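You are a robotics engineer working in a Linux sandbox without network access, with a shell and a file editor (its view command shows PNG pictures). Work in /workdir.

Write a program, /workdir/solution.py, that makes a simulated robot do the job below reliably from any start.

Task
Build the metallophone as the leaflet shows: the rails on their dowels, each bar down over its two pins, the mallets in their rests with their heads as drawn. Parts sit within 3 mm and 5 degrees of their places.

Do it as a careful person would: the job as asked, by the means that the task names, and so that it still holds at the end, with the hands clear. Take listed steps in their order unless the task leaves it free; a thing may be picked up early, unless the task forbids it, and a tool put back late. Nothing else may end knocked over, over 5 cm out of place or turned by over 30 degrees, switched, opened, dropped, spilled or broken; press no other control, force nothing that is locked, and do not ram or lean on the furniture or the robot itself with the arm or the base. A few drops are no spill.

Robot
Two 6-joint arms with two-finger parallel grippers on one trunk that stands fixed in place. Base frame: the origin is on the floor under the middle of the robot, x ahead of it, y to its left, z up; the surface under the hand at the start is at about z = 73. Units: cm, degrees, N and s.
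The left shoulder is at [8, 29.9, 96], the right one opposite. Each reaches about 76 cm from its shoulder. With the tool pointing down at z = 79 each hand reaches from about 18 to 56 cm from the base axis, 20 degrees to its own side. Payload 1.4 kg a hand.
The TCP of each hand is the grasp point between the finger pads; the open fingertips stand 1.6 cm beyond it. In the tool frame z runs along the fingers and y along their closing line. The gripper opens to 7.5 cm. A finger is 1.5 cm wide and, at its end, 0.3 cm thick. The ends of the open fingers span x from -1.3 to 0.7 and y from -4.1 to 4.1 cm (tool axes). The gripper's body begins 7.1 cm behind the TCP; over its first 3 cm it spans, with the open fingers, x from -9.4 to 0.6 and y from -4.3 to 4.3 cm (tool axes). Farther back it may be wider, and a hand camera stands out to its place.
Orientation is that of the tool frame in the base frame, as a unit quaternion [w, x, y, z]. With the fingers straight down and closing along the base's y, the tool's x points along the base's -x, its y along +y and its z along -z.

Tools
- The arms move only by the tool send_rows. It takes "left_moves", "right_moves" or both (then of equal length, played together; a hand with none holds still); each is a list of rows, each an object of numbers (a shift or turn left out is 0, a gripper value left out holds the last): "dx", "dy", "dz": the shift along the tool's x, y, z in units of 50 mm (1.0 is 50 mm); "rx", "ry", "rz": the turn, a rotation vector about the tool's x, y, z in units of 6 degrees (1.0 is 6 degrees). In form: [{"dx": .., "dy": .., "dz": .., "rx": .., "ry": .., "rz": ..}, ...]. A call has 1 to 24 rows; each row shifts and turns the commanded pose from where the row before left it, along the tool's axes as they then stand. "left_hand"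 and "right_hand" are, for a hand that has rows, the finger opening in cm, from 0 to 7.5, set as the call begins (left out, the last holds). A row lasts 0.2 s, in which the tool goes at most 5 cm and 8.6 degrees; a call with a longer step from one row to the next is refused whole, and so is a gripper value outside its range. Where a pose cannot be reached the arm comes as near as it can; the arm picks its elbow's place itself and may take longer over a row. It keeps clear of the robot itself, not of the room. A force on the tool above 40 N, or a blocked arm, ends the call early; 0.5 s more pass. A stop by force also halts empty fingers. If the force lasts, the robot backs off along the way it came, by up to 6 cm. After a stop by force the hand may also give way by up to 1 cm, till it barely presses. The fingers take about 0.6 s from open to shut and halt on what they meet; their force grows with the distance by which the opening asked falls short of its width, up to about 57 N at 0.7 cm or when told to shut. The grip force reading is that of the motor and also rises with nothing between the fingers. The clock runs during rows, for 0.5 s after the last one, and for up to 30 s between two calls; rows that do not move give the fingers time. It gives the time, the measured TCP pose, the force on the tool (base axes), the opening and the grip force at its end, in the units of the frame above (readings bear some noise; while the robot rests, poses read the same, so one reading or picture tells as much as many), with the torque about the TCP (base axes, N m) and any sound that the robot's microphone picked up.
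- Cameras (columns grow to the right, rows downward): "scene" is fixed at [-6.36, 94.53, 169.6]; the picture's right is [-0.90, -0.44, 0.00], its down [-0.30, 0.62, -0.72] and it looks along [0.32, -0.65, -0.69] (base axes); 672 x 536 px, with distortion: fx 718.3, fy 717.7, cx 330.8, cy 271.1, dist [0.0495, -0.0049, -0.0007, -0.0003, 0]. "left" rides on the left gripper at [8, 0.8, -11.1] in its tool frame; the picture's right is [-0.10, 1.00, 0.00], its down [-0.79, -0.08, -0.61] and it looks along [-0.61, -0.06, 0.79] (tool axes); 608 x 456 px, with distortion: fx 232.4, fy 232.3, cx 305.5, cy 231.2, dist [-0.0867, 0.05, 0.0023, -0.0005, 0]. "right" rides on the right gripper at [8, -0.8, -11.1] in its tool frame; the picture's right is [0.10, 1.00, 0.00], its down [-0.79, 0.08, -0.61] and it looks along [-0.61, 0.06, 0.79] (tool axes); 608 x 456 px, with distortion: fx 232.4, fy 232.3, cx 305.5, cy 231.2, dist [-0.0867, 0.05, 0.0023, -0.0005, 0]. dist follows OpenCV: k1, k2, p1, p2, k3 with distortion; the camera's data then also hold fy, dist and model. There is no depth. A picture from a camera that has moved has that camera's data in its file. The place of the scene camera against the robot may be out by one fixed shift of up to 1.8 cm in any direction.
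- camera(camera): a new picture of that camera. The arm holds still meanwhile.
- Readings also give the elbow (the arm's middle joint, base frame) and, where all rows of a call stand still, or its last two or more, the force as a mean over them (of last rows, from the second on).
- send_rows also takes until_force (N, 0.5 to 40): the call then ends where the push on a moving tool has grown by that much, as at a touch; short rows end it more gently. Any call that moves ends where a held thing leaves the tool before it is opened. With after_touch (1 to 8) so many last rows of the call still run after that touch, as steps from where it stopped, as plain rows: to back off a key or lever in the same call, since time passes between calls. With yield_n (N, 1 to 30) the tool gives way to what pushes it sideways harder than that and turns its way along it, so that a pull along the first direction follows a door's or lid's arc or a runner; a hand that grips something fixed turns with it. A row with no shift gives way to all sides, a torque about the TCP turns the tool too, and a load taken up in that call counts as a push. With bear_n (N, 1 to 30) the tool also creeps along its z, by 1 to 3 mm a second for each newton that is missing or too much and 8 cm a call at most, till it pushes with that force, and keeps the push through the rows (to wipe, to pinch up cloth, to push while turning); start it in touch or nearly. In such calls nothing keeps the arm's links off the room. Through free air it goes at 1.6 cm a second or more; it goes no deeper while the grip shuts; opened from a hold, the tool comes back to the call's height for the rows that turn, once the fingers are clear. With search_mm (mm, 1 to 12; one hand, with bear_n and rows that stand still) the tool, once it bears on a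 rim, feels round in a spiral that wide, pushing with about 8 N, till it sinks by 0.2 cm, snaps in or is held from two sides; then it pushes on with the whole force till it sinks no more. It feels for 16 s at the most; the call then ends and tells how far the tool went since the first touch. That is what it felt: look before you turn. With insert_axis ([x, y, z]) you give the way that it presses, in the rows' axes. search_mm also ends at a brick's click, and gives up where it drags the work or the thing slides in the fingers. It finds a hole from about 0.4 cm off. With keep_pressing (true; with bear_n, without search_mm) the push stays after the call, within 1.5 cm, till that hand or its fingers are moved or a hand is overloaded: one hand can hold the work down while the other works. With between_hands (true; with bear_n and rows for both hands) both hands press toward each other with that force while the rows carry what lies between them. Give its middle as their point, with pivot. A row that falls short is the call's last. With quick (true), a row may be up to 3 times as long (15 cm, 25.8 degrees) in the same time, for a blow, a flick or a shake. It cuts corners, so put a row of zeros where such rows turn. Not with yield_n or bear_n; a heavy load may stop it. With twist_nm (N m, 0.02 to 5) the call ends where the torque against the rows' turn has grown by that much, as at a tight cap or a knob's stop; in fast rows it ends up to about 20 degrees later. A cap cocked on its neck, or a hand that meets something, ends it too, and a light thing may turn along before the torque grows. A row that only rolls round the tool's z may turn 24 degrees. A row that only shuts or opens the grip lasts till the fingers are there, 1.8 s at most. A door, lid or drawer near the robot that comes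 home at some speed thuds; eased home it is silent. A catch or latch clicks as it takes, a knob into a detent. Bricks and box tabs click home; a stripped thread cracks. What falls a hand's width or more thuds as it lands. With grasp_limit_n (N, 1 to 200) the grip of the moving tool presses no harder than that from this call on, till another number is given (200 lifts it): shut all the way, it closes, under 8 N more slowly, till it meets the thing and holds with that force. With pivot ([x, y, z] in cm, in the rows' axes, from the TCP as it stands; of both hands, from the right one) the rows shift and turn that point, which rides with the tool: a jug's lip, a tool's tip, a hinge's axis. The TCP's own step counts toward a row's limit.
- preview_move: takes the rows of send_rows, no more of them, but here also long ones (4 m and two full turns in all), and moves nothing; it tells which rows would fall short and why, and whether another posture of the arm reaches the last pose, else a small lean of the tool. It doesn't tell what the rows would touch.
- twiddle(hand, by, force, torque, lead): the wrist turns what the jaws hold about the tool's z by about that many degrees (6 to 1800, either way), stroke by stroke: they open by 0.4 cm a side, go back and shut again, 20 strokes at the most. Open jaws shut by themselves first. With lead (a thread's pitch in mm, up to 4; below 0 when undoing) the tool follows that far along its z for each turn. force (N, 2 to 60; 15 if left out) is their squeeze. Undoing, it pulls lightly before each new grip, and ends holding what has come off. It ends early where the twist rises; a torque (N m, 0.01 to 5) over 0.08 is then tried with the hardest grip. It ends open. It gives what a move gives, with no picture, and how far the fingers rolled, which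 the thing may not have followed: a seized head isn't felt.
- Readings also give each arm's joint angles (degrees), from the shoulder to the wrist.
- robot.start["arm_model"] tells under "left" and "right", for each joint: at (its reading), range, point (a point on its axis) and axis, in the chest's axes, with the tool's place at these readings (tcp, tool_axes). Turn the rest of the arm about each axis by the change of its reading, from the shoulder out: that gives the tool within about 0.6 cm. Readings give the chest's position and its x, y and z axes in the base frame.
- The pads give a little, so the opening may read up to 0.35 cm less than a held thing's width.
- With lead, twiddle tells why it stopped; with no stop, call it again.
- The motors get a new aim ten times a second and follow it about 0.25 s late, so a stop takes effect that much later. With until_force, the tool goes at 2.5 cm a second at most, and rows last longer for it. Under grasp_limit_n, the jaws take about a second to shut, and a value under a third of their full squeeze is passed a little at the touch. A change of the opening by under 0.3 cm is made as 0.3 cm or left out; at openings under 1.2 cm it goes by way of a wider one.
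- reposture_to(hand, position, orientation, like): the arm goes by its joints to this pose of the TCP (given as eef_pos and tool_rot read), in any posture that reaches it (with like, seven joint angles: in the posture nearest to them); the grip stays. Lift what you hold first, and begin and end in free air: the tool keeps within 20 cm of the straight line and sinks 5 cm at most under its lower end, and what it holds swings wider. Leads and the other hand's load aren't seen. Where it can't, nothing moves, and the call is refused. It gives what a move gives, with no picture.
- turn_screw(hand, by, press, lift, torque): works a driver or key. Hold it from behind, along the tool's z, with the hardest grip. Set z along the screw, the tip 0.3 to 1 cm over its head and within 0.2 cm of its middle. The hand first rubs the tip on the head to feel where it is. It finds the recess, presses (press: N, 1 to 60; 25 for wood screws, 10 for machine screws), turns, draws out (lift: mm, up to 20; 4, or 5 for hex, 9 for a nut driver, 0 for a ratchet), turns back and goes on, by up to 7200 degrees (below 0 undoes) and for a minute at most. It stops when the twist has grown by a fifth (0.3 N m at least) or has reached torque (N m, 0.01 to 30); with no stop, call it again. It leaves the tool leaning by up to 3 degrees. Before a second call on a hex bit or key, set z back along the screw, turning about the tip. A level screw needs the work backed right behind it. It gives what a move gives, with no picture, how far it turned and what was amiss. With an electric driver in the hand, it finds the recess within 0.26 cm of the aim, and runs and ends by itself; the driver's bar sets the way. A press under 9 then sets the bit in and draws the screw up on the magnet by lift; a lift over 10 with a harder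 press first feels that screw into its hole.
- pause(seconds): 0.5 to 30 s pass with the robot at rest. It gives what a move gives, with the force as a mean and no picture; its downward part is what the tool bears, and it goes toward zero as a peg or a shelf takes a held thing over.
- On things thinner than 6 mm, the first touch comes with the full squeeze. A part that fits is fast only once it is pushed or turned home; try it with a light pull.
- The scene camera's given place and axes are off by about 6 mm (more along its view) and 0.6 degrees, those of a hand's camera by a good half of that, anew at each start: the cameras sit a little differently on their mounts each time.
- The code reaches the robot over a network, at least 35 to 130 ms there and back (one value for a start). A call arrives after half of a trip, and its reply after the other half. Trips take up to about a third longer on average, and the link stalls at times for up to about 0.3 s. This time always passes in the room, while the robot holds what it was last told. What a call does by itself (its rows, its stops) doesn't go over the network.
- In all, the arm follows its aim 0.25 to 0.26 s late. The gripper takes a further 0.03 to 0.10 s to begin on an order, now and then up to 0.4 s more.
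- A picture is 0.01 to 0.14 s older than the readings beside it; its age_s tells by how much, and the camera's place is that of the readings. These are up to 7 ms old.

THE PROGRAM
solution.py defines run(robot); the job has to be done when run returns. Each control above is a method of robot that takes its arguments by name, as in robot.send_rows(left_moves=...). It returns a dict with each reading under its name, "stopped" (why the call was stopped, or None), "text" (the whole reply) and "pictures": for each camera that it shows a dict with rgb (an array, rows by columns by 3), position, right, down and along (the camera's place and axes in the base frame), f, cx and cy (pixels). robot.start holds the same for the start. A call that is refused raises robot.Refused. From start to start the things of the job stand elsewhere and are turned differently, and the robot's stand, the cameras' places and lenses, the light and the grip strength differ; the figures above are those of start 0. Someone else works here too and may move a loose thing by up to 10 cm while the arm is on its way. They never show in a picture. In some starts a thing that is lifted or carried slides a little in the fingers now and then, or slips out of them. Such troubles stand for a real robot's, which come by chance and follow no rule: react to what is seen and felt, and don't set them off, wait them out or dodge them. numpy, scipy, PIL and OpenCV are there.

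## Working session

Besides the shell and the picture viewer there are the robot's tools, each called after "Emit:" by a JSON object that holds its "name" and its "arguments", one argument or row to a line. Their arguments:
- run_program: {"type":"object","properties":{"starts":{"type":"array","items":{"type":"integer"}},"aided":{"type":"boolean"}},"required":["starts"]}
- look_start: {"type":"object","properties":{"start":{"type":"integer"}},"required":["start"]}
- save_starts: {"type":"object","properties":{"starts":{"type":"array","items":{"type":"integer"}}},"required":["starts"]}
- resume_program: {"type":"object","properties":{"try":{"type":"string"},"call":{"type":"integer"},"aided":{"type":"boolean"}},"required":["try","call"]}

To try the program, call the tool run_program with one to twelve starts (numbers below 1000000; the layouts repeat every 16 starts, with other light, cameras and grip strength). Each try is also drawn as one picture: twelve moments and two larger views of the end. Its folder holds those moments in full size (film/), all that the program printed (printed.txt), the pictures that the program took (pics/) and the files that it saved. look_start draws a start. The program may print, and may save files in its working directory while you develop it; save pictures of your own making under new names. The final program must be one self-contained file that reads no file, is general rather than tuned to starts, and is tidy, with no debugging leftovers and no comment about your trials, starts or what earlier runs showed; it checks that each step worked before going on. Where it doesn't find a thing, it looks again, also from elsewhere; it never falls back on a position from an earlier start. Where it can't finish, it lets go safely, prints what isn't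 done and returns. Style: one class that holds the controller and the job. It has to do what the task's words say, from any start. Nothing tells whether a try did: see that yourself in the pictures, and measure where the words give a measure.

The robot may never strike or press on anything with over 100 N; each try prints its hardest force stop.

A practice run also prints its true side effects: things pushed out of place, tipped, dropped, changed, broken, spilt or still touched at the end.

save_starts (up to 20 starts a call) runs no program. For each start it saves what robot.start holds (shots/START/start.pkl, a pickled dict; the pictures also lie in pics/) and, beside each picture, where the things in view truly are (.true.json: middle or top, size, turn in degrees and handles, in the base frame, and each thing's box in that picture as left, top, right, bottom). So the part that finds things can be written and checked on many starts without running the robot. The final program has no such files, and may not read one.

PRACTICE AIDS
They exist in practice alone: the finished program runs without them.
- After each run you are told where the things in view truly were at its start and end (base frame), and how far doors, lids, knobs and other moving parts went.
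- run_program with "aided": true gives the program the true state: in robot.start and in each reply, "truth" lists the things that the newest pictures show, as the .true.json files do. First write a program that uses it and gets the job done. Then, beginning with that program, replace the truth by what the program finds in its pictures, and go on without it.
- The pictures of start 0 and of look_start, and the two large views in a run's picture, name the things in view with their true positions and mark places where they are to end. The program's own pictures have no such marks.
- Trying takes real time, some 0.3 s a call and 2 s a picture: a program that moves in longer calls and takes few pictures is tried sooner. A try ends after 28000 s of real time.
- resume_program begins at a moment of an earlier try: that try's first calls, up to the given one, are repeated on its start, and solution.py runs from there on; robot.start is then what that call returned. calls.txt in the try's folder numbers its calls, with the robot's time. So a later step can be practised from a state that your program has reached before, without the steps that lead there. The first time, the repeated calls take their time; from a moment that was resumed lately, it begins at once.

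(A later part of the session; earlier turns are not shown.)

```bash
cd /workdir; cat src/f_job.py
```

```text
    # ---- planning

    def places(self, part):
        """The free places of a part in the finished instrument: poses, each with a cost."""
        if part.kind == 'bar':
            pins = [max(apply(rail.pose, [(side * part.station, 0, FELT_TOP) for side in (1, -1)]),
                        key=lambda pin: pin[1] * part.station) for rail in self.rails]
            pose = spanning(*sorted(pins, key=lambda pin: pin[0]))
            return [(pose, 0), (pose @ turn(z=180), 40)]
        if part.kind == 'rail':
            found = [(self.box.pose @ spanning(*np.c_[ends, [RAIL_SEAT] * 2]) @ turn(z=flip), 5 * near)
                     for near, ends in enumerate(DOWELS) for flip in (0, 180)]
        else:
            found = [(self.box.pose @ level(*rest) @ turn(x=roll), 0) for rest in RESTS for roll in range(-50, 51, 10)]
        taken = [other.pose for other in self.parts if other.seated and other is not part and other.kind == part.kind]
        return [(pose, cost) for pose, cost in found if all(norm(pose[:2, 3] - t[:2, 3]) > 1.5 for t in taken)]

    def stopovers(self, part, roll=0):
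        """Poses on the bare board, clear of everything else, in which a part can be put down."""
        rest, things, poses = lying(part, 0, 0, 0, [posed(self.board, shift(10))], roll), self.standing(part), []
        for x, y, yaw in grid(np.arange(-14, -5, 2), np.arange(-16, 17, 4), range(0, 360, 30)):
            points = apply(level(x, y, 0.9, yaw), grid(np.linspace(-part.half, part.half, 25), (-1, 1), [0]))
            if points[:, 0].min() > -17 and room(np.c_[points, np.full(50, 0.8)], things) > 0:
                poses.append(level(x, y, 0, yaw) @ rest)
        return poses

    def strain(self, arm, tools):
        """Roughly what it costs the arm to hold these poses and to rise from them; inf beyond reach."""
        usual = np.mean([moment.joints for moment in arm.moments] or [arm.joints], axis=0)
        tools = tools @ inv(self.reading_error(arm, usual)[0])
        gap = np.minimum(*(leeway(joints_at(arm.hand, self.anchor @ shift(z=rise) @ tools)) for rise in (0, 4)))
        return np.where(gap > 0, 0.04 * np.maximum(0, 12 - gap) ** 2 + 3 * np.abs(tools[..., 2, 1]), np.inf)

    def hindrance(self, arm, part, pose, way, extra, loosely=False):
        """What it costs to bring the hand, opened by so much extra, down to a part at this pose; inf if it can't
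        be done. Loosely, the hand may stay as much higher as its fingertips need to keep off the board."""
        tool, width = pose @ way.tool, span(part, way.tool)
        key = (arm.hand, extra, tool.tobytes())
        if key not in self.hindrances:
            things, hand = self.standing(part) + [posed(part, pose)], placed(tool, hand_points(width + extra))
            lift = max(0, -hand[:, 2].min()) * loosely
            gap = min(self.off_platform(shift(z=rise), hand) for rise in (0, 4))
            self.hindrances[key] = np.inf
            if (gap > -0.3 and all(room(hand + (0, 0, lift + rise, 0), things) > -0.05 for rise in (0, 1, 2.5))
                    and room(placed(shift(z=lift) @ tool, hand_points(width)), things[:-1]) > -0.05
                    and all(leeway(self.aim(arm, shift(z=rise) @ tool)) > 1.5 for rise in (0, 3.5))):
                hidden = not self.in_view(arm, tool, bearings(part, pose) - (0.7, 0, 0))
                self.hindrances[key] = 3 * beyond_board(hand) + 3 * lift + 5 * max(0, 1 - gap) + 30 * hidden
        return self.hindrances[key]

    def plan(self, part, start, ends, arms, ways, final=True):
        """The cheapest move of a part from start to one of the ends (pose, cost); None if there is none."""
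        poses, tools = np.array([pose for pose, _ in ends]), np.array([way.tool for way in ways])
        held = arms[0].load is part and len(ways) == 1
        costs = np.full((len(arms), len(ways), len(ends)), np.inf)
        for a, arm in enumerate(arms):
            first = np.array([way.cost for way in ways]) + (0 if held else self.strain(arm, start @ tools))
            able = np.isfinite(first)
            costs[a, able] = (first[able, None] + [cost for _, cost in ends]
                              + self.strain(arm, poses @ tools[able, None]))
        checked = set()
        while np.isfinite(costs.min()):
            a, w = np.unravel_index(costs.min(2).argmin(), costs.shape[:2])
            arm, way, e = arms[a], ways[w], costs[a, w].argmin()
            if not held and (a, w) not in checked:
                checked.add((a, w))
                costs[a, w] += self.hindrance(arm, part, start, way, 1.4)
            elif (a, w, e) not in checked:
                checked.add((a, w, e))
                costs[a, w, e] += self.hindrance(arm, part, poses[e], way, 0.9, not final)
            else:
                return SimpleNamespace(arm=arm, way=way, end=poses[e], number=e, cost=costs[a, w, e], final=final)

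    def route(self, part, holder=None):
        """The next move of a part: to its place if that is cheap enough, else to a stopover from which it is.
        One that lies rolled over is only picked up."""
        self.hindrances = {}
        quarter = 0 if holder else quarters(part, part.pose)
        ways, places = ways_to_grasp(part, quarter), self.places(part)
        for way, missed in itertools.product(ways, part.missed):
            way.cost += 8 * np.exp(-norm(twist(inv(missed) @ way.tool) * (1, 1, 1, 4, 4, 4)) ** 2 / 2)
        if quarter:
            return self.plan(part, part.pose, [(part.pose, 0)], self.arms, ways)
        loose = [other for other in self.standing(part, self.board, self.box) if not other.seated]
        places = [(pose, cost) for pose, cost in places if room(placed(pose, load_points(part)), loose) > 0.1]
        if not places:
            return None
        means = ([holder], [SimpleNamespace(tool=inv(holder.grip), cost=0)]) if holder else (self.arms, ways)
        direct = self.plan(part, part.pose, places, *means)
        if direct and direct.cost < STOPOVER_COST + 2:
            return direct
        ways = [way for way in ways if way.flush or part.kind != 'bar']
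        poses, tools = np.array(self.stopovers(part)), np.array([way.tool for way in ways])
        onward = np.full(len(poses), np.inf)
        for arm in self.arms if len(poses) else ():
            last = (self.strain(arm, np.array([pose for pose, _ in places]) @ tools[:, None])
                    + [cost for _, cost in places]).min(1) + [way.cost for way in ways]
            onward = np.minimum(onward, (self.strain(arm, poses[:, None] @ tools) + last).min(1))
        checked = set()
        while np.isfinite(onward).any():
            usable = np.flatnonzero(onward < onward.min() + 15)
            move = self.plan(part, part.pose, list(zip(poses[usable], onward[usable] + STOPOVER_COST)), *means, False)
            if not move:
                onward[usable] = np.inf
            elif direct and direct.cost <= move.cost:
                break
            elif usable[move.number] in checked:
                return move
            else:
                checked.add(usable[move.number])
                then = self.plan(part, move.end, places, self.arms, ways)
                onward[usable[move.number]] = then.cost if then else np.inf
        return direct

    def meeting(self, giver, taker):
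        """A pose in the air at which the taker can get the giver's part by its top, and the way; or None."""
        part, held = giver.load, inv(giver.grip)
        turns = np.array([turn(z=yaw) @ turn(y=pitch) @ turn(x=roll) for yaw, pitch, roll
                          in grid(range(0, 360, 30), range(-90, 91, 30), range(0, 360, 15))])
        poses = inv(self.anchor) @ shift(36, 0, 95) @ turns

        def effort(arm, tool):
            tools = poses @ tool
            apart = SIDES[arm.hand] * (self.anchor @ tools @ (-4.4, 0, -16.6, 1))[:, 1]
            return (self.strain(arm, tools) + self.strain(arm, tools @ shift(z=-6)) + 2 * np.maximum(0, 12 - apart)
                    + 20 * np.maximum(0, tools[:, 2, 2] + 0.2))

        first, giving, choices = effort(giver, held), placed(held, hand_points(giver.opening)), []
        for way in ways_to_grasp(part):
            if not way.flush and abs(way.tool[2, 1]) < 0.01:
                costs = first + effort(taker, way.tool) + 0.3 * way.cost
                choices.append((costs.min(), poses[costs.argmin()], way))
        for cost, pose, way in sorted(choices, key=lambda choice: choice[0]):
            taking = placed(way.tool, hand_points(part.width + 2))
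            gaps = norm(giving[:, None, :3] - taking[:, :3], axis=2) - giving[:, 3:] - taking[:, 3]
            if np.isfinite(cost) and gaps.min() > 0.7:
                return pose, way

    # ---- handling

    def recheck(self, arm, part):
        """Looks whether a part lies where it was, or else in view, and notes its pose."""
        view = self.look(arm, part)
        if not view:
            return False
        fit = self.inspect(view, part, part.pose, spread(np.array([0.4, 0.3, 0.2]), np.array([3, 2, 2])))
        if fit and fit.score > 0.68 - 0.1 * (quarters(part, part.pose) % 2) - 0.025 * min(part.searches, 4):
            part.pose = self.settled(view, part, fit)
            return True
        return self.spot(view, part)

    def holding(self, arm):
        return arm.opening > max(span(arm.load, inv(arm.grip)) - 0.6, 0.12)

    def watch(self, arm):
        """Looks at the part in the hand, and notes how it sits there. Tells whether that is seen."""
        part = arm.load
        if not self.holding(arm):
            return False
        view = self.picture(arm)
        oriented = self.orient(arm, view)
        tool, best = view.pose @ inv(arm.mount), None
        for cm, degrees, enough in ((0.15, 1, 0.72), (0.6, 5, 0.6), (1.5, 18, 0)):
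            doubt = spread(np.array([cm, 0.1, cm]), np.array([1 + degrees / 6, degrees, 1 + degrees / 12]))
            fit = self.inspect(view, part, tool @ arm.grip, doubt, tool @ shift(z=1))
            if fit and (not best or fit.score > best.score + 0.08 and fit.met.sum() > best.met.sum()):
                best = fit
            if best and best.score > enough:
                break
        if best and best.score > 0.45:
            arm.grip = inv(tool) @ best.pose
        part.pose = tool @ arm.grip
        return oriented and bool(best) and best.score > 0.45

    def pick(self, arm, part, way):
        """Takes hold of a part and lifts it. Tells whether it is in the hand."""
        planned = part.pose
        if not self.travel(arm, shift(z=4) @ planned @ way.tool, span(part, way.tool) + 1.4):
            return False
        for gap in (2, 1.4):
            if not self.recheck(arm, part):
                self.find(part, planned[:3, 3])
                return False
            if (norm(bearings(part, part.pose) - bearings(part, planned), axis=1).max() > 0.6
                    or part.pose[:3, 2] @ planned[:3, 2] < 0.98 and part.kind != 'mallet'):
                return False
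            if not self.come_down(arm, shift(z=gap) @ part.pose @ way.tool):
                return False
        grasp = shift(z=-0.3 * way.flush) @ part.pose @ way.tool
        self.sink(arm, self.tool(arm)[2, 3] - grasp[2, 3])
        if not self.shut(arm, part, way):
            self.let_go(arm, span(part, way.tool) + 1.4)
            part.missed.append(way.tool)
            return False
        part.seated, part.moves = False, part.moves + 1
        self.sink(arm, -3, pace=0.5)
        self.watch(arm)
        return self.holding(arm)

    def shut(self, arm, part, way):
        """Shuts the fingers on a part. Tells whether they stop at its width."""
        self.play(arm, [], opening=0, rest=4)
        if -0.4 < arm.opening - span(part, way.tool) < 0.25:
            arm.load, arm.grip = part, gripped(part, way.tool)
        return arm.load is part

    def hand_over(self, giver):
        """Passes a part that is held by the wrong side to the other hand. Gives the arm that then has it."""
        part, taker = giver.load, next(arm for arm in self.arms if arm is not giver)
        meeting = self.meeting(giver, taker)
        if not (meeting and self.travel(giver, meeting[0] @ inv(giver.grip))):
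            return giver
        (pose, way), taker.parked = meeting, False
        near = self.transfer(taker, pose @ way.tool @ shift(z=-9), part.width + 2)
        for gap, cm, degrees in ((5, 1, 4), (2.5, 0.4, 2), (0.5, 0.3, 1.5), (-0.15, 0.2, 1)):
            fit = near and self.holding(giver) and self.inspect(self.picture(taker), part, pose, spread(cm, degrees))
            near = fit and fit.score > 0.5
            if near:
                pose = fit.pose
                near = self.nudge(taker, pose @ way.tool @ shift(z=-gap) @ inv(self.tool(taker)), pace=0.6)
        keeper, other = (taker, giver) if near and self.shut(taker, part, way) else (giver, taker)
        other.load = None
        self.play(other, [], opening=min(other.opening + 2, WIDEST), rest=3)
        self.nudge(other, shift(*-7 * self.tool(other)[:3, 2]), pace=1)
        self.park(other)
        return keeper

    def let_go(self, arm, opening):
        """Opens the fingers this far and draws them up."""
        self.play(arm, [], opening=opening, rest=3)
        arm.load = None
        self.sink(arm, -3.5, pace=0.6)

    def offsets(self, part, goal):
        """How far to the side of its goal a part's worse end is, and how high its two ends are over it."""
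        off = bearings(part, part.pose) - bearings(part, goal)
        return norm(off[:, :2], axis=1).max(), off[:, 2]

    def line_up(self, arm, place):
        """Brings the part in the hand just over this place on the box. Tells whether it is there."""
        part = arm.load
        for tries, gap in enumerate((0.9, 0.35, 0.35, 0.35, 0.35)):
            goal = shift(z=part.travel + gap) @ self.box.pose @ place
            if not (self.come_down(arm, goal @ inv(arm.grip)) and self.watch(arm)):
                return False
            if tries and self.offsets(part, self.box.pose @ place)[0] < part.play + 0.02 * tries:
                break
        return True

    def lower(self, arm, place):
        """Lowers the part in the hand into its place and centres it there, step by step under the camera.
        Tells whether it got there."""
        part, overtravel, circled = arm.load, 0, False
        for step in range(9):
            goal, slack = self.box.pose @ place, 0.012 * step
            aside, heights = self.offsets(part, goal)
            down = heights.min() < 0.28 + slack and heights.max() < 0.45 * part.travel + slack
            if down and aside < 0.08 + slack:
                return True
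            if step and heights.max() > 1.05:       # an end rides on its pin or dowel
                if circled or aside > 0.45:
                    return False
                circled = self.sink(arm, 0.1, circling=0.4)
            elif overtravel > 1.8 or step and aside > 0.45:
                return False
            else:
                height = heights.mean() if down else max(0.12, heights.mean() - 1.1)
                self.nudge(arm, level(*goal[:3, 3] + (0, 0, height), heading(goal))
                           @ inv(level(*part.pose[:3, 3], heading(part.pose))))
                overtravel += heights.mean() - height
            if not self.watch(arm):
                return False
            overtravel -= heights.mean() - self.offsets(part, goal)[1].mean()
        return self.in_place(part)

    def seat(self, arm, place):
        """Takes the part in the hand into this place on the box. Tells whether it sits there."""
        part = arm.load
        if not self.travel(arm, shift(z=part.travel + 2) @ self.box.pose @ place @ inv(arm.grip)):
            return False
        for _ in range(4):
            if not (self.watch(arm) and self.line_up(arm, place)):
                return False
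            if self.lower(arm, place):
                return True
            self.sink(arm, self.offsets(part, self.box.pose @ place)[1].min() - part.travel - 2, pace=0.4)
        return False

    def lay_down(self, arm, pose):
        """Sets the part in the hand down on the board. Tells whether it lies there."""
        if not self.travel(arm, shift(z=3.5) @ pose @ inv(arm.grip)):
            return False
        self.watch(arm)
        return (self.holding(arm) and self.come_down(arm, shift(z=1.6) @ pose @ inv(arm.grip))
                and self.sink(arm, placed(self.tool(arm), self.bulk(arm))[:, 2].min() + 0.1))

    def in_place(self, part):
        """Whether a part, as last seen, sits in one of its places."""
        return any(aside < min(0.19 + 0.02 * part.moves, 0.27) and np.abs(heights).max() < 0.3
                   for aside, heights in (self.offsets(part, goal) for goal, _ in self.places(part)))

    def examine(self, view, part, goal):
        """The fit of a part near its place, lying flat unless the picture speaks against that; or None."""
        free = self.inspect(view, part, goal, spread(np.array([0.3, 0.2, 0.3]), 2))
        if not free or free.score < 0.55:
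            return None
        flat = self.inspect(view, part, goal, spread(np.array([0.15, 0.1, 0.01]), np.array([0.05, 0.05, 0.7])))
        return flat if flat and flat.score > free.score - 0.04 else free

    def confirm(self, view, part, place):
        """Looks for a part at this place on the box, and notes whether it sits there. Tells if it is seen."""
        fit = view and self.examine(view, part, self.box.pose @ place)
        if fit:
            part.pose = fit.pose
            part.seated = self.in_place(part)
        return bool(fit)

    def deliver(self, arm):
        """Takes the part in the hand to its place, or to a stopover, and lets go of it there."""
        part = arm.load
        for _ in range(3):
            move = self.holding(arm) and self.route(part, arm)
            if not move:
                break
            place = inv(self.box.pose) @ move.end
            if self.seat(arm, place) if move.final else self.lay_down(arm, move.end):
                self.let_go(arm, part.width + 0.9)
                part.pose = move.end
                if not (move.final and self.confirm(self.look(arm, part), part, place) or self.recheck(arm, part)):
                    self.find(part, move.end[:3, 3])
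                return
        self.abandon(arm)

    def put_down(self, arm):
        """Frees the hand. A part that is still held is set down on the board first."""
        part = arm.load
        if self.holding(arm):
            poses = self.stopovers(part, 90 * quarters(part, DOWN @ arm.grip))
            ends = [(pose, 0.1 * norm(pose[:3, 3] - part.pose[:3, 3])) for pose in poses]
            self.hindrances, ways = {}, [SimpleNamespace(tool=inv(arm.grip), cost=0)]
            move = ends and self.plan(part, part.pose, ends, [arm], ways, final=False)
            if not (move and self.lay_down(arm, move.end)) and self.holding(arm):
                self.sink(arm, placed(self.tool(arm), self.bulk(arm))[:, 2].min(), until_force=6)
        part.pose = self.tool(arm) @ arm.grip
        self.let_go(arm, part.width + 1.4)

    def abandon(self, arm):
        """Frees the hand, and finds the part again."""
        part = arm.load
        self.put_down(arm)
        self.find(part, part.pose[:3, 3])

    # ---- the job

    def install(self, part):
        """Makes a few attempts to get one part into its place."""
        for _ in range(5):
            if part.seated or part.pose is None and not self.find(part, np.zeros(3)):
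                return
            if self.in_place(part):
                part.seated = True
                return
            move, rolled = self.route(part), quarters(part, part.pose)
            if not move:
                self.find(part, part.pose[:3, 3])
            elif not self.pick(move.arm, part, move.way):
                if move.arm.load:
                    self.abandon(move.arm)
            elif rolled:
                self.abandon(self.hand_over(move.arm))
            else:
                self.deliver(move.arm)

    def complete(self, stage):
        """Goes round these parts till they all sit in their places. Tells whether they do."""
        for _, part in itertools.product(range(4), stage):
            self.install(part)
        return all(part.seated for part in stage)

    def review(self):
        """Looks the instrument over from several sides, and notes which parts don't sit in their places."""
        views = [self.look_at(apply(self.box.pose, (x, y, 3)), pitch=pitch)
                 for x, y, pitch in ((2, 8, 0), (-5, 0, -20), (-5, 0, 20), (2, -8, 0))]
        for part in self.parts[2:]:
            if part.seated:
                goal = min((goal for goal, _ in self.places(part)), key=lambda goal: norm(goal - part.pose))
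                fits = [fit for fit in (self.examine(view, part, goal) for view in views if view) if fit]
                fits.sort(key=lambda fit: fit.score * fit.met.sum() ** 0.3, reverse=True)
                if not fits:
                    self.find(part, goal[:3, 3])
                    part.seated = part.pose is not None and self.in_place(part)
                for fit in fits[:2 if part.kind == 'mallet' else 1]:
                    if part.seated:
                        part.pose = fit.pose
                        part.seated = self.in_place(part)

    def assemble(self):
        """Rails, bars and mallets, in that order; what the review finds amiss is done again."""
        self.rails.sort(key=lambda rail: 99 if rail.pose is None else -rail.pose[0, 3])
        for _ in range(3):
            if not all(self.complete(stage) for stage in (self.rails, self.bars, self.mallets)):
                return
            self.review()
            if all(part.seated for part in self.parts):
                return

    def build(self):
        try:
            if self.survey():
                self.assemble()
            else:
                print('The work board was not found.')
        except (self.robot.Refused, ValueError) as trouble:
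            print('The work was broken off:', trouble)
        for arm in self.arms:
            if arm.load:
                self.put_down(arm)
            self.park(arm)
        missing = [part.name for part in self.parts if not part.seated]
        print('Not in place: ' + ', '.join(missing) + '.' if missing else 'The metallophone is built.')


def run(robot):
    Metallophone(robot).build()
```

```bash
cd /workdir; cat dev/devlog.py dev/trace.py dev/e22.py dev/e21.py dev/ed.py dev/m.py
```

```text
class Spy:
    """dev only: records calls"""
    def __init__(s,robot):s.r=robot;s.start=robot.start;s.Refused=robot.Refused;s.log=[];s.last=robot.start
    def __getattr__(s,k):
        f=getattr(s.r,k)
        def call(**a):
            rep=f(**a);s.log.append((k,a,rep))
            if k!='camera':s.last=rep
            if rep.get('stopped') or 'out of reach' in rep['text']:print('   !!',len(s.log),rep.get('stopped'),rep['text'][:200].replace('\n',' '))
            return rep
        return call
def show(view,fits,name,z=2):
    im=cv2.resize(view.rgb.astype(np.uint8),None,fx=z,fy=z,interpolation=cv2.INTER_CUBIC)
    for f in fits:
        if f is None:continue
        for u,m in zip(project(view,f[0]),f[1]):
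            cv2.circle(im,tuple(np.round((u+.5)*z-.5).astype(int)),1,(0,0,255) if m>.5 else (255,0,255),-1)
    cv2.imwrite(name,im[:,:,::-1])
np.set_printoptions(suppress=True,linewidth=200,precision=2)
def deg(t):return np.r_[t[:3],np.degrees(t[3:])]


# ======== development only
import pickle,time,traceback
LINES=[]
class Dev(Metallophone):
    def brief(s):
        import collections
        return dict(collections.Counter(w for l in LINES for w in('CIRCLE','LOWER FAILED','SEAT FAILED','PICK FAILED','TRAVEL FAILED','ABANDON','HANDED','FIND','BOX MOVED','locate failed','NONE','STOP','ROUTE') if w in l))
    def say(s,*a):LINES.append(' '.join(map(str,a)));print('%3d %4.0f'%(len(s.robot.log),s.robot.last['clock']),*a)
    def picture(s,arm):
        v=super().picture(arm);v.n=len(s.robot.log);v.checks=[];s.view=v;return v
    def locate(s,arm,view,things,slack=0.):
        before=view.pose;ok=super().locate(arm,view,things,slack);f=view.fit
        d=deg(twist(inv(before@inv(arm.mount))@view.pose@inv(arm.mount)))
        view.note='cam %.2f/%d d%.2f/%.1f'%(f.score,f.met.sum(),norm(d[:3]),norm(d[3:])) if f else 'cam none'
        if not ok:s.say('   locate failed',arm.hand,view.note)
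        view.things=things
        return ok
    def follow_box(s,view,things):
        b=s.box.pose;f=super().follow_box(view,things)
        view.note=getattr(view,'note','')+(' box %.2f %s'%(f.score,'%.1f,%.1f,%.1f'%(10*s.box.pose[0,3]-58,10*s.box.pose[1,3],heading(s.box.pose))) if f else '')
        if norm(b-s.box.pose)>.1:s.say('   BOX MOVED',view.note)
        return f
    def install(s,part):
        if not part.seated:s.dump()
        return super().install(part)
    def dump(s):
        pickle.dump({k:v for k,v in vars(s).items() if k not in('robot','view','hindrances','survey','carrying')},open('state%03d.pkl'%len(s.robot.log),'wb'))
    def examine(s,view,part,goal):
        f=super().examine(view,part,goal)
        if s.reviewing and f:s.notes.setdefault(id(part),[]).append('%.2f/%d %s'%(f.score,f.met.sum(),((bearings(part,f.pose)-bearings(part,goal))*10).ravel().round(1)[[0,1,3,4,2,5] if part.kind=='mallet' else [0,1,2]]))
        return f
    reviewing=False
    def review(s):
        s.dump();s.reviewing=True;s.notes={};super().review();s.reviewing=False
        for p in s.parts[2:]:s.say('review',p.name,p.seated,' | '.join(s.notes.get(id(p),[])))
    def look_at(s,*a,**k):
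        v=super().look_at(*a,**k)
        if v and s.reviewing:s.say(' view',v.note);s.snap()
        return v
    def snap(s):
        v=s.view
        if v.pose is None:return
        e=outline(v,getattr(v,'things',[s.board]),s.standing()+[a.load for a in s.arms if a.load])
        show(v,[(e.points,np.ones(9999))]+[(f.edges.points*0+apply(np.eye(4),f.edges.points),f.met*.0+(f.met>.5)) for p,f in v.checks[-1:]],'o%03d.jpg'%v.n)
    def chk(s):
        return ' '.join('%.2f'%f.score+('/%.2f'%f.colour if hasattr(f,'colour') else '') for p,f in s.view.checks[-3:])
    def watch(s,arm):
        g=arm.grip;ok=super().watch(arm);d=deg(twist(arm.grip@inv(g)));p=arm.load
        m=''
        if getattr(s,'goal',None) is not None:m='off '+str(((bearings(p,p.pose)-bearings(p,s.box.pose@s.goal))*10).ravel().round(1))
        s.say('  watch',ok,'w%.2f'%arm.opening,getattr(s.view,'note',''),s.chk(),'slip %.2f/%.1f'%(norm(arm.grip[:3,3]-g[:3,3]),norm(d[3:])),m,'F%.0f'%norm(s.robot.last[arm.hand+'_ft_force']));s.snap();return ok
    def recheck(s,arm,part):
        b=part.pose;ok=super().recheck(arm,part)
        s.say('  recheck',ok,getattr(s.view,'note',''),s.chk(),deg(twist(inv(b)@part.pose)));s.snap();return ok
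    def confirm(s,view,part,goal):
        ok=super().confirm(view,part,goal);s.say('  confirm',part.name,ok,part.seated,getattr(s.view,'note',''),s.chk(),((bearings(part,part.pose)-bearings(part,s.box.pose@goal))*10).ravel().round(1));s.snap();return ok
    def spot(s,view,part,*a,**k):
        n=len(view.checks);ok=super().spot(view,part,*a,**k)
        if ok:s.say('  spot',part.name,part.pose[:3,3],'%.0f'%heading(part.pose),'tilt %.0f'%np.degrees(np.arccos(min(1,part.pose[2,2]))),s.chk(),view.note,'bank %.0f'%banking(part.pose))
        return ok
    def find(s,part,near):
        s.say('FIND',part.name,near);ok=super().find(part,near);s.say(' found',ok);return ok
    def meeting(s,a,b):
        t=time.process_time();m=super().meeting(a,b)
        if m:s.say('MEETING',s.aim(a,m[0]@inv(a.grip)).round(),s.aim(b,m[0]@m[1].tool).round(),m[1].tool[:3,3],'%.0fs'%(time.process_time()-t))
        else:s.say('MEETING NONE')
        return m
    handing=False
    def hand_over(s,a):
        s.handing=True;b=super().hand_over(a);s.handing=False;s.say('HANDED',b is not a,b.opening);return b
    def inspect(s,view,part,pose,*a):
        f=super().inspect(view,part,pose,*a)
        if f:view.checks.append((part,f))
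        if s.handing and f:s.say('   sees %.2f/%d'%(f.score,f.met.sum()),deg(f.twist));s.snap()
        return f
    def abandon(s,arm):
        s.say('ABANDON',arm.opening);return super().abandon(arm)
    def route(s,part,holder=None):
        t=time.process_time();m=super().route(part,holder)
        if m:
            T=part.pose@m.way.tool;E=m.end@m.way.tool;tilt=lambda T:np.degrees(np.arccos(-T[2,2]))
            s.say('ROUTE' if not holder else ' route',part.name,m.arm.hand,'final' if m.final else 'STOP %s %.0f'%(m.end[:3,3],heading(m.end)),'c%.0f t%.0f/%.0f l%.0f/%.0f'%(m.cost,tilt(T),tilt(E),leeway(s.aim(m.arm,T)),leeway(s.aim(m.arm,E))),'flush'*getattr(m.way,'flush',0),'%.0fs'%(time.process_time()-t))
        else:s.say('ROUTE',part.name,'NONE','%.0fs'%(time.process_time()-t))
        return m
    def seat(s,arm,goal):
        s.goal=goal;ok=super().seat(arm,goal);s.goal=None
        if not ok:s.say(' SEAT FAILED')
        return ok
    def pick(s,arm,part,way):
        ok=super().pick(arm,part,way)
        if not ok:s.say(' PICK FAILED',arm.opening)
        return ok
    def sink(s,arm,depth,**o):
        if o.get('circling'):s.say('  CIRCLE')
        return super().sink(arm,depth,**o)
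    def lower(s,arm,place):
        s.say('  lower');ok=super().lower(arm,place)
        if not ok:s.say('  LOWER FAILED')
        return ok
    def travel(s,arm,tool,opening=None):
        ok=super().travel(arm,tool,opening)
        if not ok:s.say('  TRAVEL FAILED',tool[:3,3])
        return ok
def run(robot):
    robot=Spy(robot);s=Dev(robot)
    try:main(s)
    except Exception:traceback.print_exc();print(traceback.format_exc())
    finally:
        pickle.dump((robot.start,robot.log),open('log.pkl','wb'))
        print(' '*1500+'\nBRIEF',s.brief());print('calls',len(robot.log),'pictures',sum(k=='camera' for k,_,_ in robot.log),'clock',robot.last['clock'])
def main(s):s.build()
def restore(s,path):
    old=pickle.load(open(path,'rb'));new={p.name:p for p in s.parts}
    for p in old['parts']:vars(p).update({k:v for k,v in vars(new[p.name]).items() if k not in('pose','seated','merit','moves','missed')})
    for a,b in zip(old['arms'],s.arms):
        for k,v in vars(b).items():vars(a).setdefault(k,v)
    vars(s).update(old);s.survey=lambda:True;s.take_in(s.robot.start)
def loose(s):
    for a in s.arms:a.sent=a.read;a.parked=False

class Dropper(Dev):
    rng=np.random.default_rng(0);carrying=False;done=()
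    def travel(s,arm,tool,opening=None):
        s.carrying=arm.load is not None and not s.handing and not any(arm.load is p for p in s.done) and arm
        ok=super().travel(arm,tool,opening);s.carrying=False;return ok
    def play(s,arm,poses,opening=None,rest=0,**o):
        if s.carrying is arm and len(poses)>6:
            k=int(s.rng.uniform(.1,1)*(len(poses)-1));s.carrying=False;s.done+=(arm.load,)
            if not super().play(arm,poses[:k+1]):return False
            s.say('DROPPING',arm.load.name,(s.tool(arm)@arm.grip)[:3,3],'bank %.0f'%banking(s.tool(arm)@arm.grip))
            super().play(arm,poses[k+1:k+3],opening=arm.opening+.8,rest=2);super().play(arm,[],opening=0,rest=3);return False
        return super().play(arm,poses,opening,rest,**o)
def run(robot):
    robot=Spy(robot);s=Dropper(robot);s.rng=np.random.default_rng(int(1e4*abs(robot.start['left_eef_pos'][0]+robot.start['right_eef_pos'][1])))
    try:s.build()
    except Exception:print(traceback.format_exc())
    finally:
        pickle.dump((robot.start,robot.log),open('log.pkl','wb'))
        print('\n'*400+'BRIEF',s.brief(),[p.name for p in s.parts if not p.seated])

def main(s):
    restore(s,'/workdir/runs/019_start34/state267.pkl');loose(s)
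    part=s.bars[5];s.find(part,part.pose[:3,3]);part.moves=1
    print(s.install(part))
def sub(p,*pairs):
    p='/workdir/'+p;s=open(p).read()
    for a,b in zip(pairs[::2],pairs[1::2]):
        assert s.count(a)==1,(s.count(a),a)
        s=s.replace(a,b)
    open(p,'w').write(s)
def fn(p,name,new):
    """replace the function or method called name"""
    import re
    p='/workdir/'+p;L=open(p).read().split('\n')
    i=[k for k,l in enumerate(L) if re.match(r'\s*def %s\('%name,l)];assert len(i)==1,(name,i);i=i[0]
    ind=len(L[i])-len(L[i].lstrip());j=i+1
    while j<len(L) and (not L[j].strip() or len(L[j])-len(L[j].lstrip())>ind):j+=1
    while not L[j-1].strip():j-=1
    if not new.strip():
        while j<len(L) and not L[j].strip():j+=1
    L[i:j]=new.strip('\n').split('\n') if new.strip() else []
    open(p,'w').write('\n'.join(L))
import sys,cv2,numpy as np,glob
run=glob.glob('/workdir/runs/%s*'%sys.argv[1])[0];ims=[]
for n in sys.argv[2:]:
    im=cv2.imread('%s/o%03d.jpg'%(run,int(n)));im=cv2.resize(im[60:760,150:1066],None,fx=.66,fy=.66,interpolation=cv2.INTER_AREA)
    im=(255*(im/255.)**.75).astype(np.uint8);cv2.putText(im,n,(5,25),0,.8,(0,255,255),2);ims.append(im)
c=min(3,len(ims)) if len(ims)!=4 else 2
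while len(ims)%c:ims.append(ims[0]*0)
cv2.imwrite('/workdir/v/a.png',np.vstack([np.hstack(ims[i:i+c]) for i in range(0,len(ims),c)]))
```

```bash
cd /workdir; grep -E "DROPP|FAIL|CIRCLE|FIND|ABAN|HANDED|!!|NONE|failed|MOVED|ROUTE|spot|MEET" runs/023_start48/printed.txt | cut -c1-150 | head -150
```

```text
  6   11   spot rail [-13.06   0.05  -0.  ] 90 tilt 0 0.82/0.77 0.61/0.61 0.82 cam 0.72/696 d0.08/0.2 box 0.73 0.1,-0.1,0.0 bank -0
  6   11   spot rail [-7.82  0.03 -0.  ] 90 tilt 0 0.82/0.77 0.46/0.59 0.83 cam 0.72/696 d0.08/0.2 box 0.73 0.1,-0.1,0.0 bank -0
  6   11   spot red bar [  2.79 -28.38   1.2 ] 90 tilt 0 0.47/0.36 0.75/0.00 0.86 cam 0.72/696 d0.08/0.2 box 0.73 0.1,-0.1,0.0 bank -0
  6   11   spot yellow bar [ 13.58 -28.43   1.2 ] 91 tilt 0 0.63/0.69 0.72/0.48 0.86 cam 0.72/696 d0.08/0.2 box 0.73 0.1,-0.1,0.0 bank -0
  6   11   spot green bar [-2.59 28.51  1.2 ] 90 tilt 0 0.64/0.50 0.79/0.60 0.85 cam 0.72/696 d0.08/0.2 box 0.73 0.1,-0.1,0.0 bank 0
  6   11   spot purple bar [  8.18 -28.41   1.2 ] 90 tilt 0 0.64/0.58 0.70/0.55 0.86 cam 0.72/696 d0.08/0.2 box 0.73 0.1,-0.1,0.0 bank -0
  6   11   spot mallet [-11.1   28.13   1.42] 90 tilt 0 0.58/0.25 0.31/0.48 0.83 cam 0.72/696 d0.08/0.2 box 0.73 0.1,-0.1,0.0 bank 0
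  8   19   spot orange bar [ 8.21 28.53  1.2 ] 90 tilt 0 0.31/0.78 0.29/0.86 0.85 cam 0.80/761 d0.25/0.4 box 0.82 -0.0,-0.1,0.1 bank -0
  8   19   spot blue bar [13.61 28.55  1.2 ] 90 tilt 0 0.85/1.00 0.49/0.48 0.85 cam 0.80/761 d0.25/0.4 box 0.82 -0.0,-0.1,0.1 bank 0
  8   19   spot pink bar [ 2.83 28.52  1.2 ] 90 tilt 0 0.86/0.76 0.46/0.46 0.86 cam 0.80/761 d0.25/0.4 box 0.82 -0.0,-0.1,0.1 bank -0
 11   28   spot teal bar [ -2.56 -28.49   1.2 ] 90 tilt 0 0.48/0.48 0.57/0.47 0.86 cam 0.78/1096 d1.01/3.8 box 0.74 0.1,0.0,0.1 bank 0
 11   28   spot mallet [-11.11 -28.1    1.42] -90 tilt 0 0.53/0.05 0.42/0.34 0.83 cam 0.78/1096 d1.01/3.8 box 0.74 0.1,0.0,0.1 bank 0
 13   32 ROUTE rail left final c2 t0/0 l27/11  0s
 24   54 DROPPING rail [-7.11 -0.01  4.85] bank -0
 26   57   TRAVEL FAILED [12.59  3.84  9.96]
 26   57  SEAT FAILED
 26   57 ABANDON 0.0
 28   61 FIND rail [-4.7   0.01  5.11]
 30   62   spot rail [-6.96 -0.01 -0.  ] 90 tilt 0 0.57/0.00 0.53/0.00 0.85 cam 0.81/1619 d0.07/0.1 box 0.75 0.2,0.2,0.0 bank -0
 30   62 ROUTE rail left final c2 t0/0 l29/11  0s
 49   97   CIRCLE
 54  107 ROUTE rail left final c7 t5/5 l27/20  0s
 64  128 DROPPING rail [ 5.78 -0.27  6.63] bank -0
 66  131   TRAVEL FAILED [6.21 0.06 9.86]
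 66  131  SEAT FAILED
 66  131 ABANDON 0.0
 68  134 FIND rail [ 5.72 -0.19  6.68]
 70  137   spot rail [ 5.9  -0.43  4.56] 92 tilt 1 0.67/0.00 0.55/0.00 0.60 cam 0.78/1226 d0.07/0.1 box 0.76 0.0,0.3,-0.0 bank -1
 70  137 ROUTE rail left final c5 t11/10 l33/33  0s
 91  178   CIRCLE
 96  189 ROUTE red bar right STOP [ -8. -16.   0.] -60 c10 t10/10 l31/16  8s
108  226 DROPPING red bar [ -7.12 -17.46   3.47] bank -3
110  229   TRAVEL FAILED [ -8.03 -15.96   4.88]
110  229 ABANDON 0.0
112  233 FIND red bar [ -7.42 -16.7    3.49]
115  237   spot red bar [ -7.06 -17.32  -0.  ] -40 tilt 0 0.65/0.00 0.72/0.00 0.86 cam 0.75/1127 d0.12/0.2 box 0.72 -0.1,0.5,-0.0 bank -0
115  237 ROUTE red bar left final c1 t5/5 l24/33 flush 0s
139  285 ROUTE orange bar left final c0 t10/10 l39/35  0s
150  305 DROPPING orange bar [ 8.   25.77  6.46] bank 2
152  308   TRAVEL FAILED [9.02 9.69 9.66]
152  308  SEAT FAILED
152  308 ABANDON 0.0
154  312 FIND orange bar [ 8.42 21.63  7.08]
156  316   spot orange bar [ 6.48 26.18  1.86] 72 tilt 174 0.46/0.57 0.36/0.88 0.72 cam 0.75/888 d0.15/0.3 box 0.73 -0.1,0.3,0.1 bank -179
156  316 ROUTE orange bar left final c1 t16/16 l34/34  0s
165  333 MEETING [ -22.   26.   99.   51.  -53. -105.] [ 24.   1. 140. -35.  54.  -9.] [-3.37  0.    1.11] 1s
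181  366 HANDED True 2.11
181  366 ABANDON 2.11
186  384 FIND orange bar [ 0.57 -7.69  7.83]
198  422   spot orange bar [ 0.5  -8.41  2.59] 86 tilt 165 0.55/0.00 0.62/0.00 0.84 cam 0.77/873 d0.12/0.3 box 0.77 -0.1,0.3,0.0 bank -180
198  422 ROUTE orange bar right final c0 t25/25 l38/38  0s
208  445 MEETING [ 23.  25. 101.  48.  52. 103.] [-23.   2. 139. -33. -55.   7.] [-3.37  0.    1.11] 2s
224  482 HANDED True 2.11
224  482 ABANDON 2.11
   !! 227 stopped in row 7 (left hand): the force on the tool changed by as much as was asked; the commanded pose now lies on the row's line, as far a
229  499 FIND orange bar [-0.05 -9.3   7.79]
245  548   spot orange bar [-0.59 -6.29  3.1 ] 95 tilt 180 0.51/0.09 0.38/0.27 0.85 cam 0.77/1158 d0.09/0.2 box 0.76 -0.1,0.3,0.0 bank 180
245  548 ROUTE orange bar right final c1 t10/10 l32/32  0s
254  569 MEETING [ 23.  25. 100.  48.  53. 103.] [-23.   2. 139. -32. -55.   7.] [-3.37  0.    1.11] 2s
270  606 HANDED True 2.11
270  606 ABANDON 2.11
   !! 273 stopped in row 6 (left hand): the force on the tool changed by as much as was asked; the commanded pose now lies on the row's line, as far a
275  622 FIND orange bar [ 0.07 -9.22  7.72]
280  636   spot orange bar [-0.51 -7.46  2.8 ] 95 tilt 162 0.33/0.30 0.33/0.38 0.83 cam 0.76/854 d0.03/0.0 box 0.76 -0.1,0.2,0.0 bank 180
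280  636 ROUTE orange bar right final c0 t28/28 l37/37  0s
290  660 MEETING [ 23.  25. 101.  49.  51. 102.] [-24.   4. 140. -36. -54.   7.] [-2.17  0.    1.11] 2s
306  697 HANDED True 2.11
306  697 ABANDON 2.11
   !! 309 stopped in row 3 (left hand): the force on the tool changed by as much as was asked; the commanded pose now lies on the row's line, as far a
311  713 FIND orange bar [ 0.24 -9.34  9.02]
317  732   spot orange bar [-0.96 -4.31  2.71] 98 tilt 163 0.45/0.33 0.46/0.30 0.74 cam 0.77/1153 d0.08/0.1 box 0.76 -0.1,0.3,0.0 bank 179
317  732 ROUTE yellow bar right final c3 t31/31 l23/11  0s
329  763 DROPPING yellow bar [9.04 5.61 9.46] bank -0
331  766   TRAVEL FAILED [8.41 5.69 9.53]
331  766  SEAT FAILED
331  766 ABANDON 0.0
333  769 FIND yellow bar [9.07 5.67 8.18]
337  779   spot yellow bar [8.76 3.29 5.44] 180 tilt 180 0.62/0.69 0.51/0.37 0.80 cam 0.74/1171 d0.12/0.1 box 0.75 -0.2,0.5,0.0 bank -180
337  779 ROUTE yellow bar left final c0 t10/10 l31/31  0s
346  797 MEETING [ -22.   27.   99.   51.  -53. -104.] [ 24.   1. 140. -35.  54.  -9.] [3.37 0.   1.11] 1s
362  832 HANDED True 2.11
362  832 ABANDON 2.11
367  849 FIND yellow bar [ 0.74 -8.11  8.37]
370  855   spot yellow bar [ 1.67 -8.27  2.58] 91 tilt 164 0.56/0.40 0.54/0.51 0.86 cam 0.72/1025 d0.06/0.1 box 0.74 -0.1,0.4,-0.0 bank 179
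370  855 ROUTE yellow bar left final c4 t2/2 l29/29 flush 1s
380  880 MEETING [ -25.   18.  101.   45.  -46. -101.] [ 31.   3. 147. -49.  41. -19.] [0.17 0.   1.11] 2s
   !! 395 stopped in row 12 (left hand): the force on the tool passed its limit at 43 N (the readings are from after the stop) (hand on the other arm)
395  923 HANDED True 0.0
395  923 ABANDON 0.0
397  926 FIND yellow bar [-2.99 -3.58 26.64]
401  937   spot yellow bar [  0.89 -10.29   1.89] 93 tilt 11 0.52/0.00 0.51/0.16 0.78 cam 0.71/784 d0.05/0.1 box 0.74 -0.1,0.4,0.0 bank -1
401  937 ROUTE yellow bar NONE 3s
401  937 FIND yellow bar [  0.89 -10.29   1.89]
405  955   spot yellow bar [  0.96 -10.4    1.68] 93 tilt 13 0.55/0.59 0.46/0.60 0.84 cam 0.71/1199 d0.03/0.1 box 0.80 -0.1,0.4,0.0 bank -0
405  955 ROUTE yellow bar NONE 4s
405  955 FIND yellow bar [  0.96 -10.4    1.68]
412  984   spot yellow bar [  1.04 -10.38   1.67] 94 tilt 13 0.63/0.43 0.56/0.23 0.81 cam 0.76/1310 d0.05/0.1 box 0.76 0.2,0.3,0.0 bank -0
412  984 ROUTE green bar left final c0 t10/10 l23/30  0s
422 1010  PICK FAILED 3.59
422 1010 ROUTE green bar left final c3 t30/30 l21/33  0s
432 1027  PICK FAILED 3.59
432 1027 ROUTE green bar left final c4 t5/5 l26/19 flush 0s
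442 1048  PICK FAILED 0.18
442 1048 ROUTE green bar left final c4 t10/10 l22/36 flush 0s
445 1052 FIND green bar [-2.4  28.57  1.2 ]
448 1062   spot green bar [-2.01 22.42  0.87] 53 tilt 9 0.47/0.38 0.35/0.26 0.83 cam 0.75/994 d0.06/0.1 box 0.75 0.2,0.2,0.0 bank -0
448 1062  PICK FAILED 7.49
448 1062 ROUTE green bar left final c4 t19/10 l16/36 flush 0s
458 1087 DROPPING green bar [-1.57 14.16  7.92] bank 6
460 1090   TRAVEL FAILED [ -6.78 -10.14   5.05]
460 1090 ABANDON 0.0
462 1093 FIND green bar [-1.74  9.97  7.8 ]
464 1097   spot green bar [-1.   14.71  1.83] 31 tilt 18 0.61/0.50 0.52/0.00 0.81 cam 0.68/1054 d0.11/0.2 box 0.67 0.2,0.3,-0.0 bank 0
464 1097 ROUTE teal bar right final c0 t25/25 l20/17  0s
467 1110  PICK FAILED 3.59
467 1110 ROUTE teal bar right final c0 t25/25 l23/16  0s
476 1132  PICK FAILED 3.59
476 1132 ROUTE teal bar right final c4 t20/20 l22/16 flush 0s
486 1152  PICK FAILED 3.59
486 1152 ROUTE teal bar right final c5 t30/30 l23/17 flush 0s
497 1175  PICK FAILED 3.59
497 1175 ROUTE teal bar right final c6 t18/18 l31/15  0s
507 1196  PICK FAILED 3.59
507 1196 ROUTE blue bar left final c0 t10/10 l29/20  0s
519 1225 DROPPING blue bar [ 9.16 -5.36  8.58] bank 0
521 1228   TRAVEL FAILED [ 9.03 -5.63  9.51]
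521 1228  SEAT FAILED
521 1228 ABANDON 0.0
523 1232 FIND blue bar [ 9.17 -5.5   8.55]
525 1233   spot blue bar [ 9.25 -5.    5.56] -1 tilt 44 0.48/0.59 0.50/0.45 0.54 cam 0.71/1175 d0.10/0.2 box 0.73 0.1,1.2,-0.1 bank -44
525 1233 ROUTE blue bar left final c2 t42/10 l39/18  0s
551 1276 ROUTE purple bar right final c0 t10/10 l39/17  0s
562 1306  PICK FAILED 3.59
562 1306 ROUTE purple bar right final c3 t25/25 l30/36  0s
573 1330  PICK FAILED 3.59
573 1330 ROUTE purple bar right final c3 t25/25 l34/32  0s
584 1353  PICK FAILED 3.59
584 1353 ROUTE purple bar right final c4 t15/15 l39/17 flush 0s
595 1376  PICK FAILED 3.59
595 1376 ROUTE purple bar right final c6 t0/0 l39/14 flush 0s
606 1399  PICK FAILED 3.59
606 1399 ROUTE pink bar left final c0 t20/20 l29/17  0s
619 1430 DROPPING pink bar [  9.07 -12.7    8.46] bank -0
621 1433   TRAVEL FAILED [  8.75 -13.27   9.67]
621 1433  SEAT FAILED
621 1433 ABANDON 0.0
623 1436 FIND pink bar [  9.23 -13.36   8.63]
626 1446   spot pink bar [  9.14 -11.78   4.95] -1 tilt 0 0.54/0.62 0.56/0.29 0.86 cam 0.77/1054 d0.08/0.3 box 0.75 0.2,1.5,0.0 bank -0
626 1446 ROUTE pink bar right final c0 t10/10 l21/23  0s
636 1471  PICK FAILED 3.59
```

```bash
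cd /workdir; awk '$1>=156 && $1<=200' runs/023_start48/printed.txt | cut -c1-220; echo; awk '$1>=380 && $1<=446' runs/023_start48/printed.txt | cut -c1-220; head -5 runs/023_start48/calls.txt | cut -c1-200
```

```text
156  316   spot orange bar [ 6.48 26.18  1.86] 72 tilt 174 0.46/0.57 0.36/0.88 0.72 cam 0.75/888 d0.15/0.3 box 0.73 -0.1,0.3,0.1 bank -179
156  316  found True
156  316 ROUTE orange bar left final c1 t16/16 l34/34  0s
158  322   recheck True cam 0.73/548 d0.03/0.0 0.74 0.77 [-0.04  0.1   0.2  -0.86  4.14 -1.4 ]
160  325   recheck True cam 0.70/503 d0.04/0.1 0.84 0.62 [ 0.04 -0.    0.04  1.01  0.06 -0.14]
165  333   watch True w2.08 cam 0.75/496 d0.10/0.2 0.77 slip 0.32/0.4  F1
165  333 MEETING [ -22.   26.   99.   51.  -53. -105.] [ 24.   1. 140. -35.  54.  -9.] [-3.37  0.    1.11] 1s
169  347    sees 0.74/81 [ 0.24  0.17 -0.17  1.04 -1.46  0.29]
171  350    sees 0.77/84 [-0.1  -0.03 -0.03 -0.2   1.01  0.04]
173  351    sees 0.76/88 [-0.09 -0.04 -0.1  -0.1   0.53  0.06]
175  353    sees 0.75/87 [-0.07  0.01  0.04  0.1  -0.13 -0.02]
181  366 HANDED True 2.11
181  366 ABANDON 2.11
186  384 FIND orange bar [ 0.57 -7.69  7.83]
198  422   spot orange bar [ 0.5  -8.41  2.59] 86 tilt 165 0.55/0.00 0.62/0.00 0.84 cam 0.77/873 d0.12/0.3 box 0.77 -0.1,0.3,0.0 bank -180
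198  422  found True
198  422 ROUTE orange bar right final c0 t25/25 l38/38  0s

380  880   watch True w2.08 cam 0.65/326 d0.08/0.1 box 0.68 -0.1,0.4,0.0 0.70 0.71 slip 0.18/0.2  F1
380  880 MEETING [ -25.   18.  101.   45.  -46. -101.] [ 31.   3. 147. -49.  41. -19.] [0.17 0.   1.11] 2s
384  898    sees 0.67/71 [-0.41  0.3   0.46 -0.62  0.11 -0.05]
386  900    sees 0.75/85 [ 0.06 -0.03 -0.06  0.19 -0.29  0.09]
388  902    sees 0.74/76 [ 0.06  0.01  0.07  0.07 -0.38 -0.  ]
390  904    sees 0.71/67 [ 0.02 -0.01 -0.09  0.03 -0.12 -0.12]
395  923 HANDED True 0.0
395  923 ABANDON 0.0
397  926 FIND yellow bar [-2.99 -3.58 26.64]
401  937   spot yellow bar [  0.89 -10.29   1.89] 93 tilt 11 0.52/0.00 0.51/0.16 0.78 cam 0.71/784 d0.05/0.1 box 0.74 -0.1,0.4,0.0 bank -1
401  937  found True
401  937 ROUTE yellow bar NONE 3s
401  937 FIND yellow bar [  0.89 -10.29   1.89]
405  955   spot yellow bar [  0.96 -10.4    1.68] 93 tilt 13 0.55/0.59 0.46/0.60 0.84 cam 0.71/1199 d0.03/0.1 box 0.80 -0.1,0.4,0.0 bank -0
405  955  found True
405  955 ROUTE yellow bar NONE 4s
405  955 FIND yellow bar [  0.96 -10.4    1.68]
412  984   spot yellow bar [  1.04 -10.38   1.67] 94 tilt 13 0.63/0.43 0.56/0.23 0.81 cam 0.76/1310 d0.05/0.1 box 0.76 0.2,0.3,0.0 bank -0
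412  984  found True
412  984 ROUTE green bar left final c0 t10/10 l23/30  0s
415  998   recheck True cam 0.74/513 d0.13/0.1 0.85 0.85 [-0.02 -0.08 -0.   -0.    0.   -0.22]
417 1000   recheck True cam 0.73/517 d0.06/0.1 0.85 0.84 [-0.    0.01 -0.   -0.    0.    0.03]
422 1010  PICK FAILED 3.59
422 1010 ROUTE green bar left final c3 t30/30 l21/33  0s
425 1014   recheck True cam 0.73/547 d0.06/0.1 0.81 0.81 [ 0.02 -0.28 -0.    0.    0.   -2.31]
427 1016   recheck True cam 0.71/532 d0.03/0.2 0.80 0.80 [-0.02  0.02  0.   -0.   -0.   -0.07]
432 1027  PICK FAILED 3.59
432 1027 ROUTE green bar left final c4 t5/5 l26/19 flush 0s
435 1031   recheck True cam 0.75/482 d0.04/0.2 0.85 0.85 [ 0.03  0.16  0.    0.   -0.   -2.34]
437 1034   recheck True cam 0.74/495 d0.08/0.2 0.85 0.84 [ 0.05 -0.   -0.   -0.    0.    0.11]
442 1048  PICK FAILED 0.18
442 1048 ROUTE green bar left final c4 t10/10 l22/36 flush 0s
445 1052   recheck False cam 0.72/567 d0.12/0.2 0.36/0.47 0.33/0.51 0.39/0.38 [ 0. -0.  0.  0. -0.  0.]
445 1052 FIND green bar [-2.4  28.57  1.2 ]
1 2.0 s send_rows
2 4.4 s send_rows
3 4.5 s camera
4 8.4 s send_rows
5 10.8 s send_rows
```

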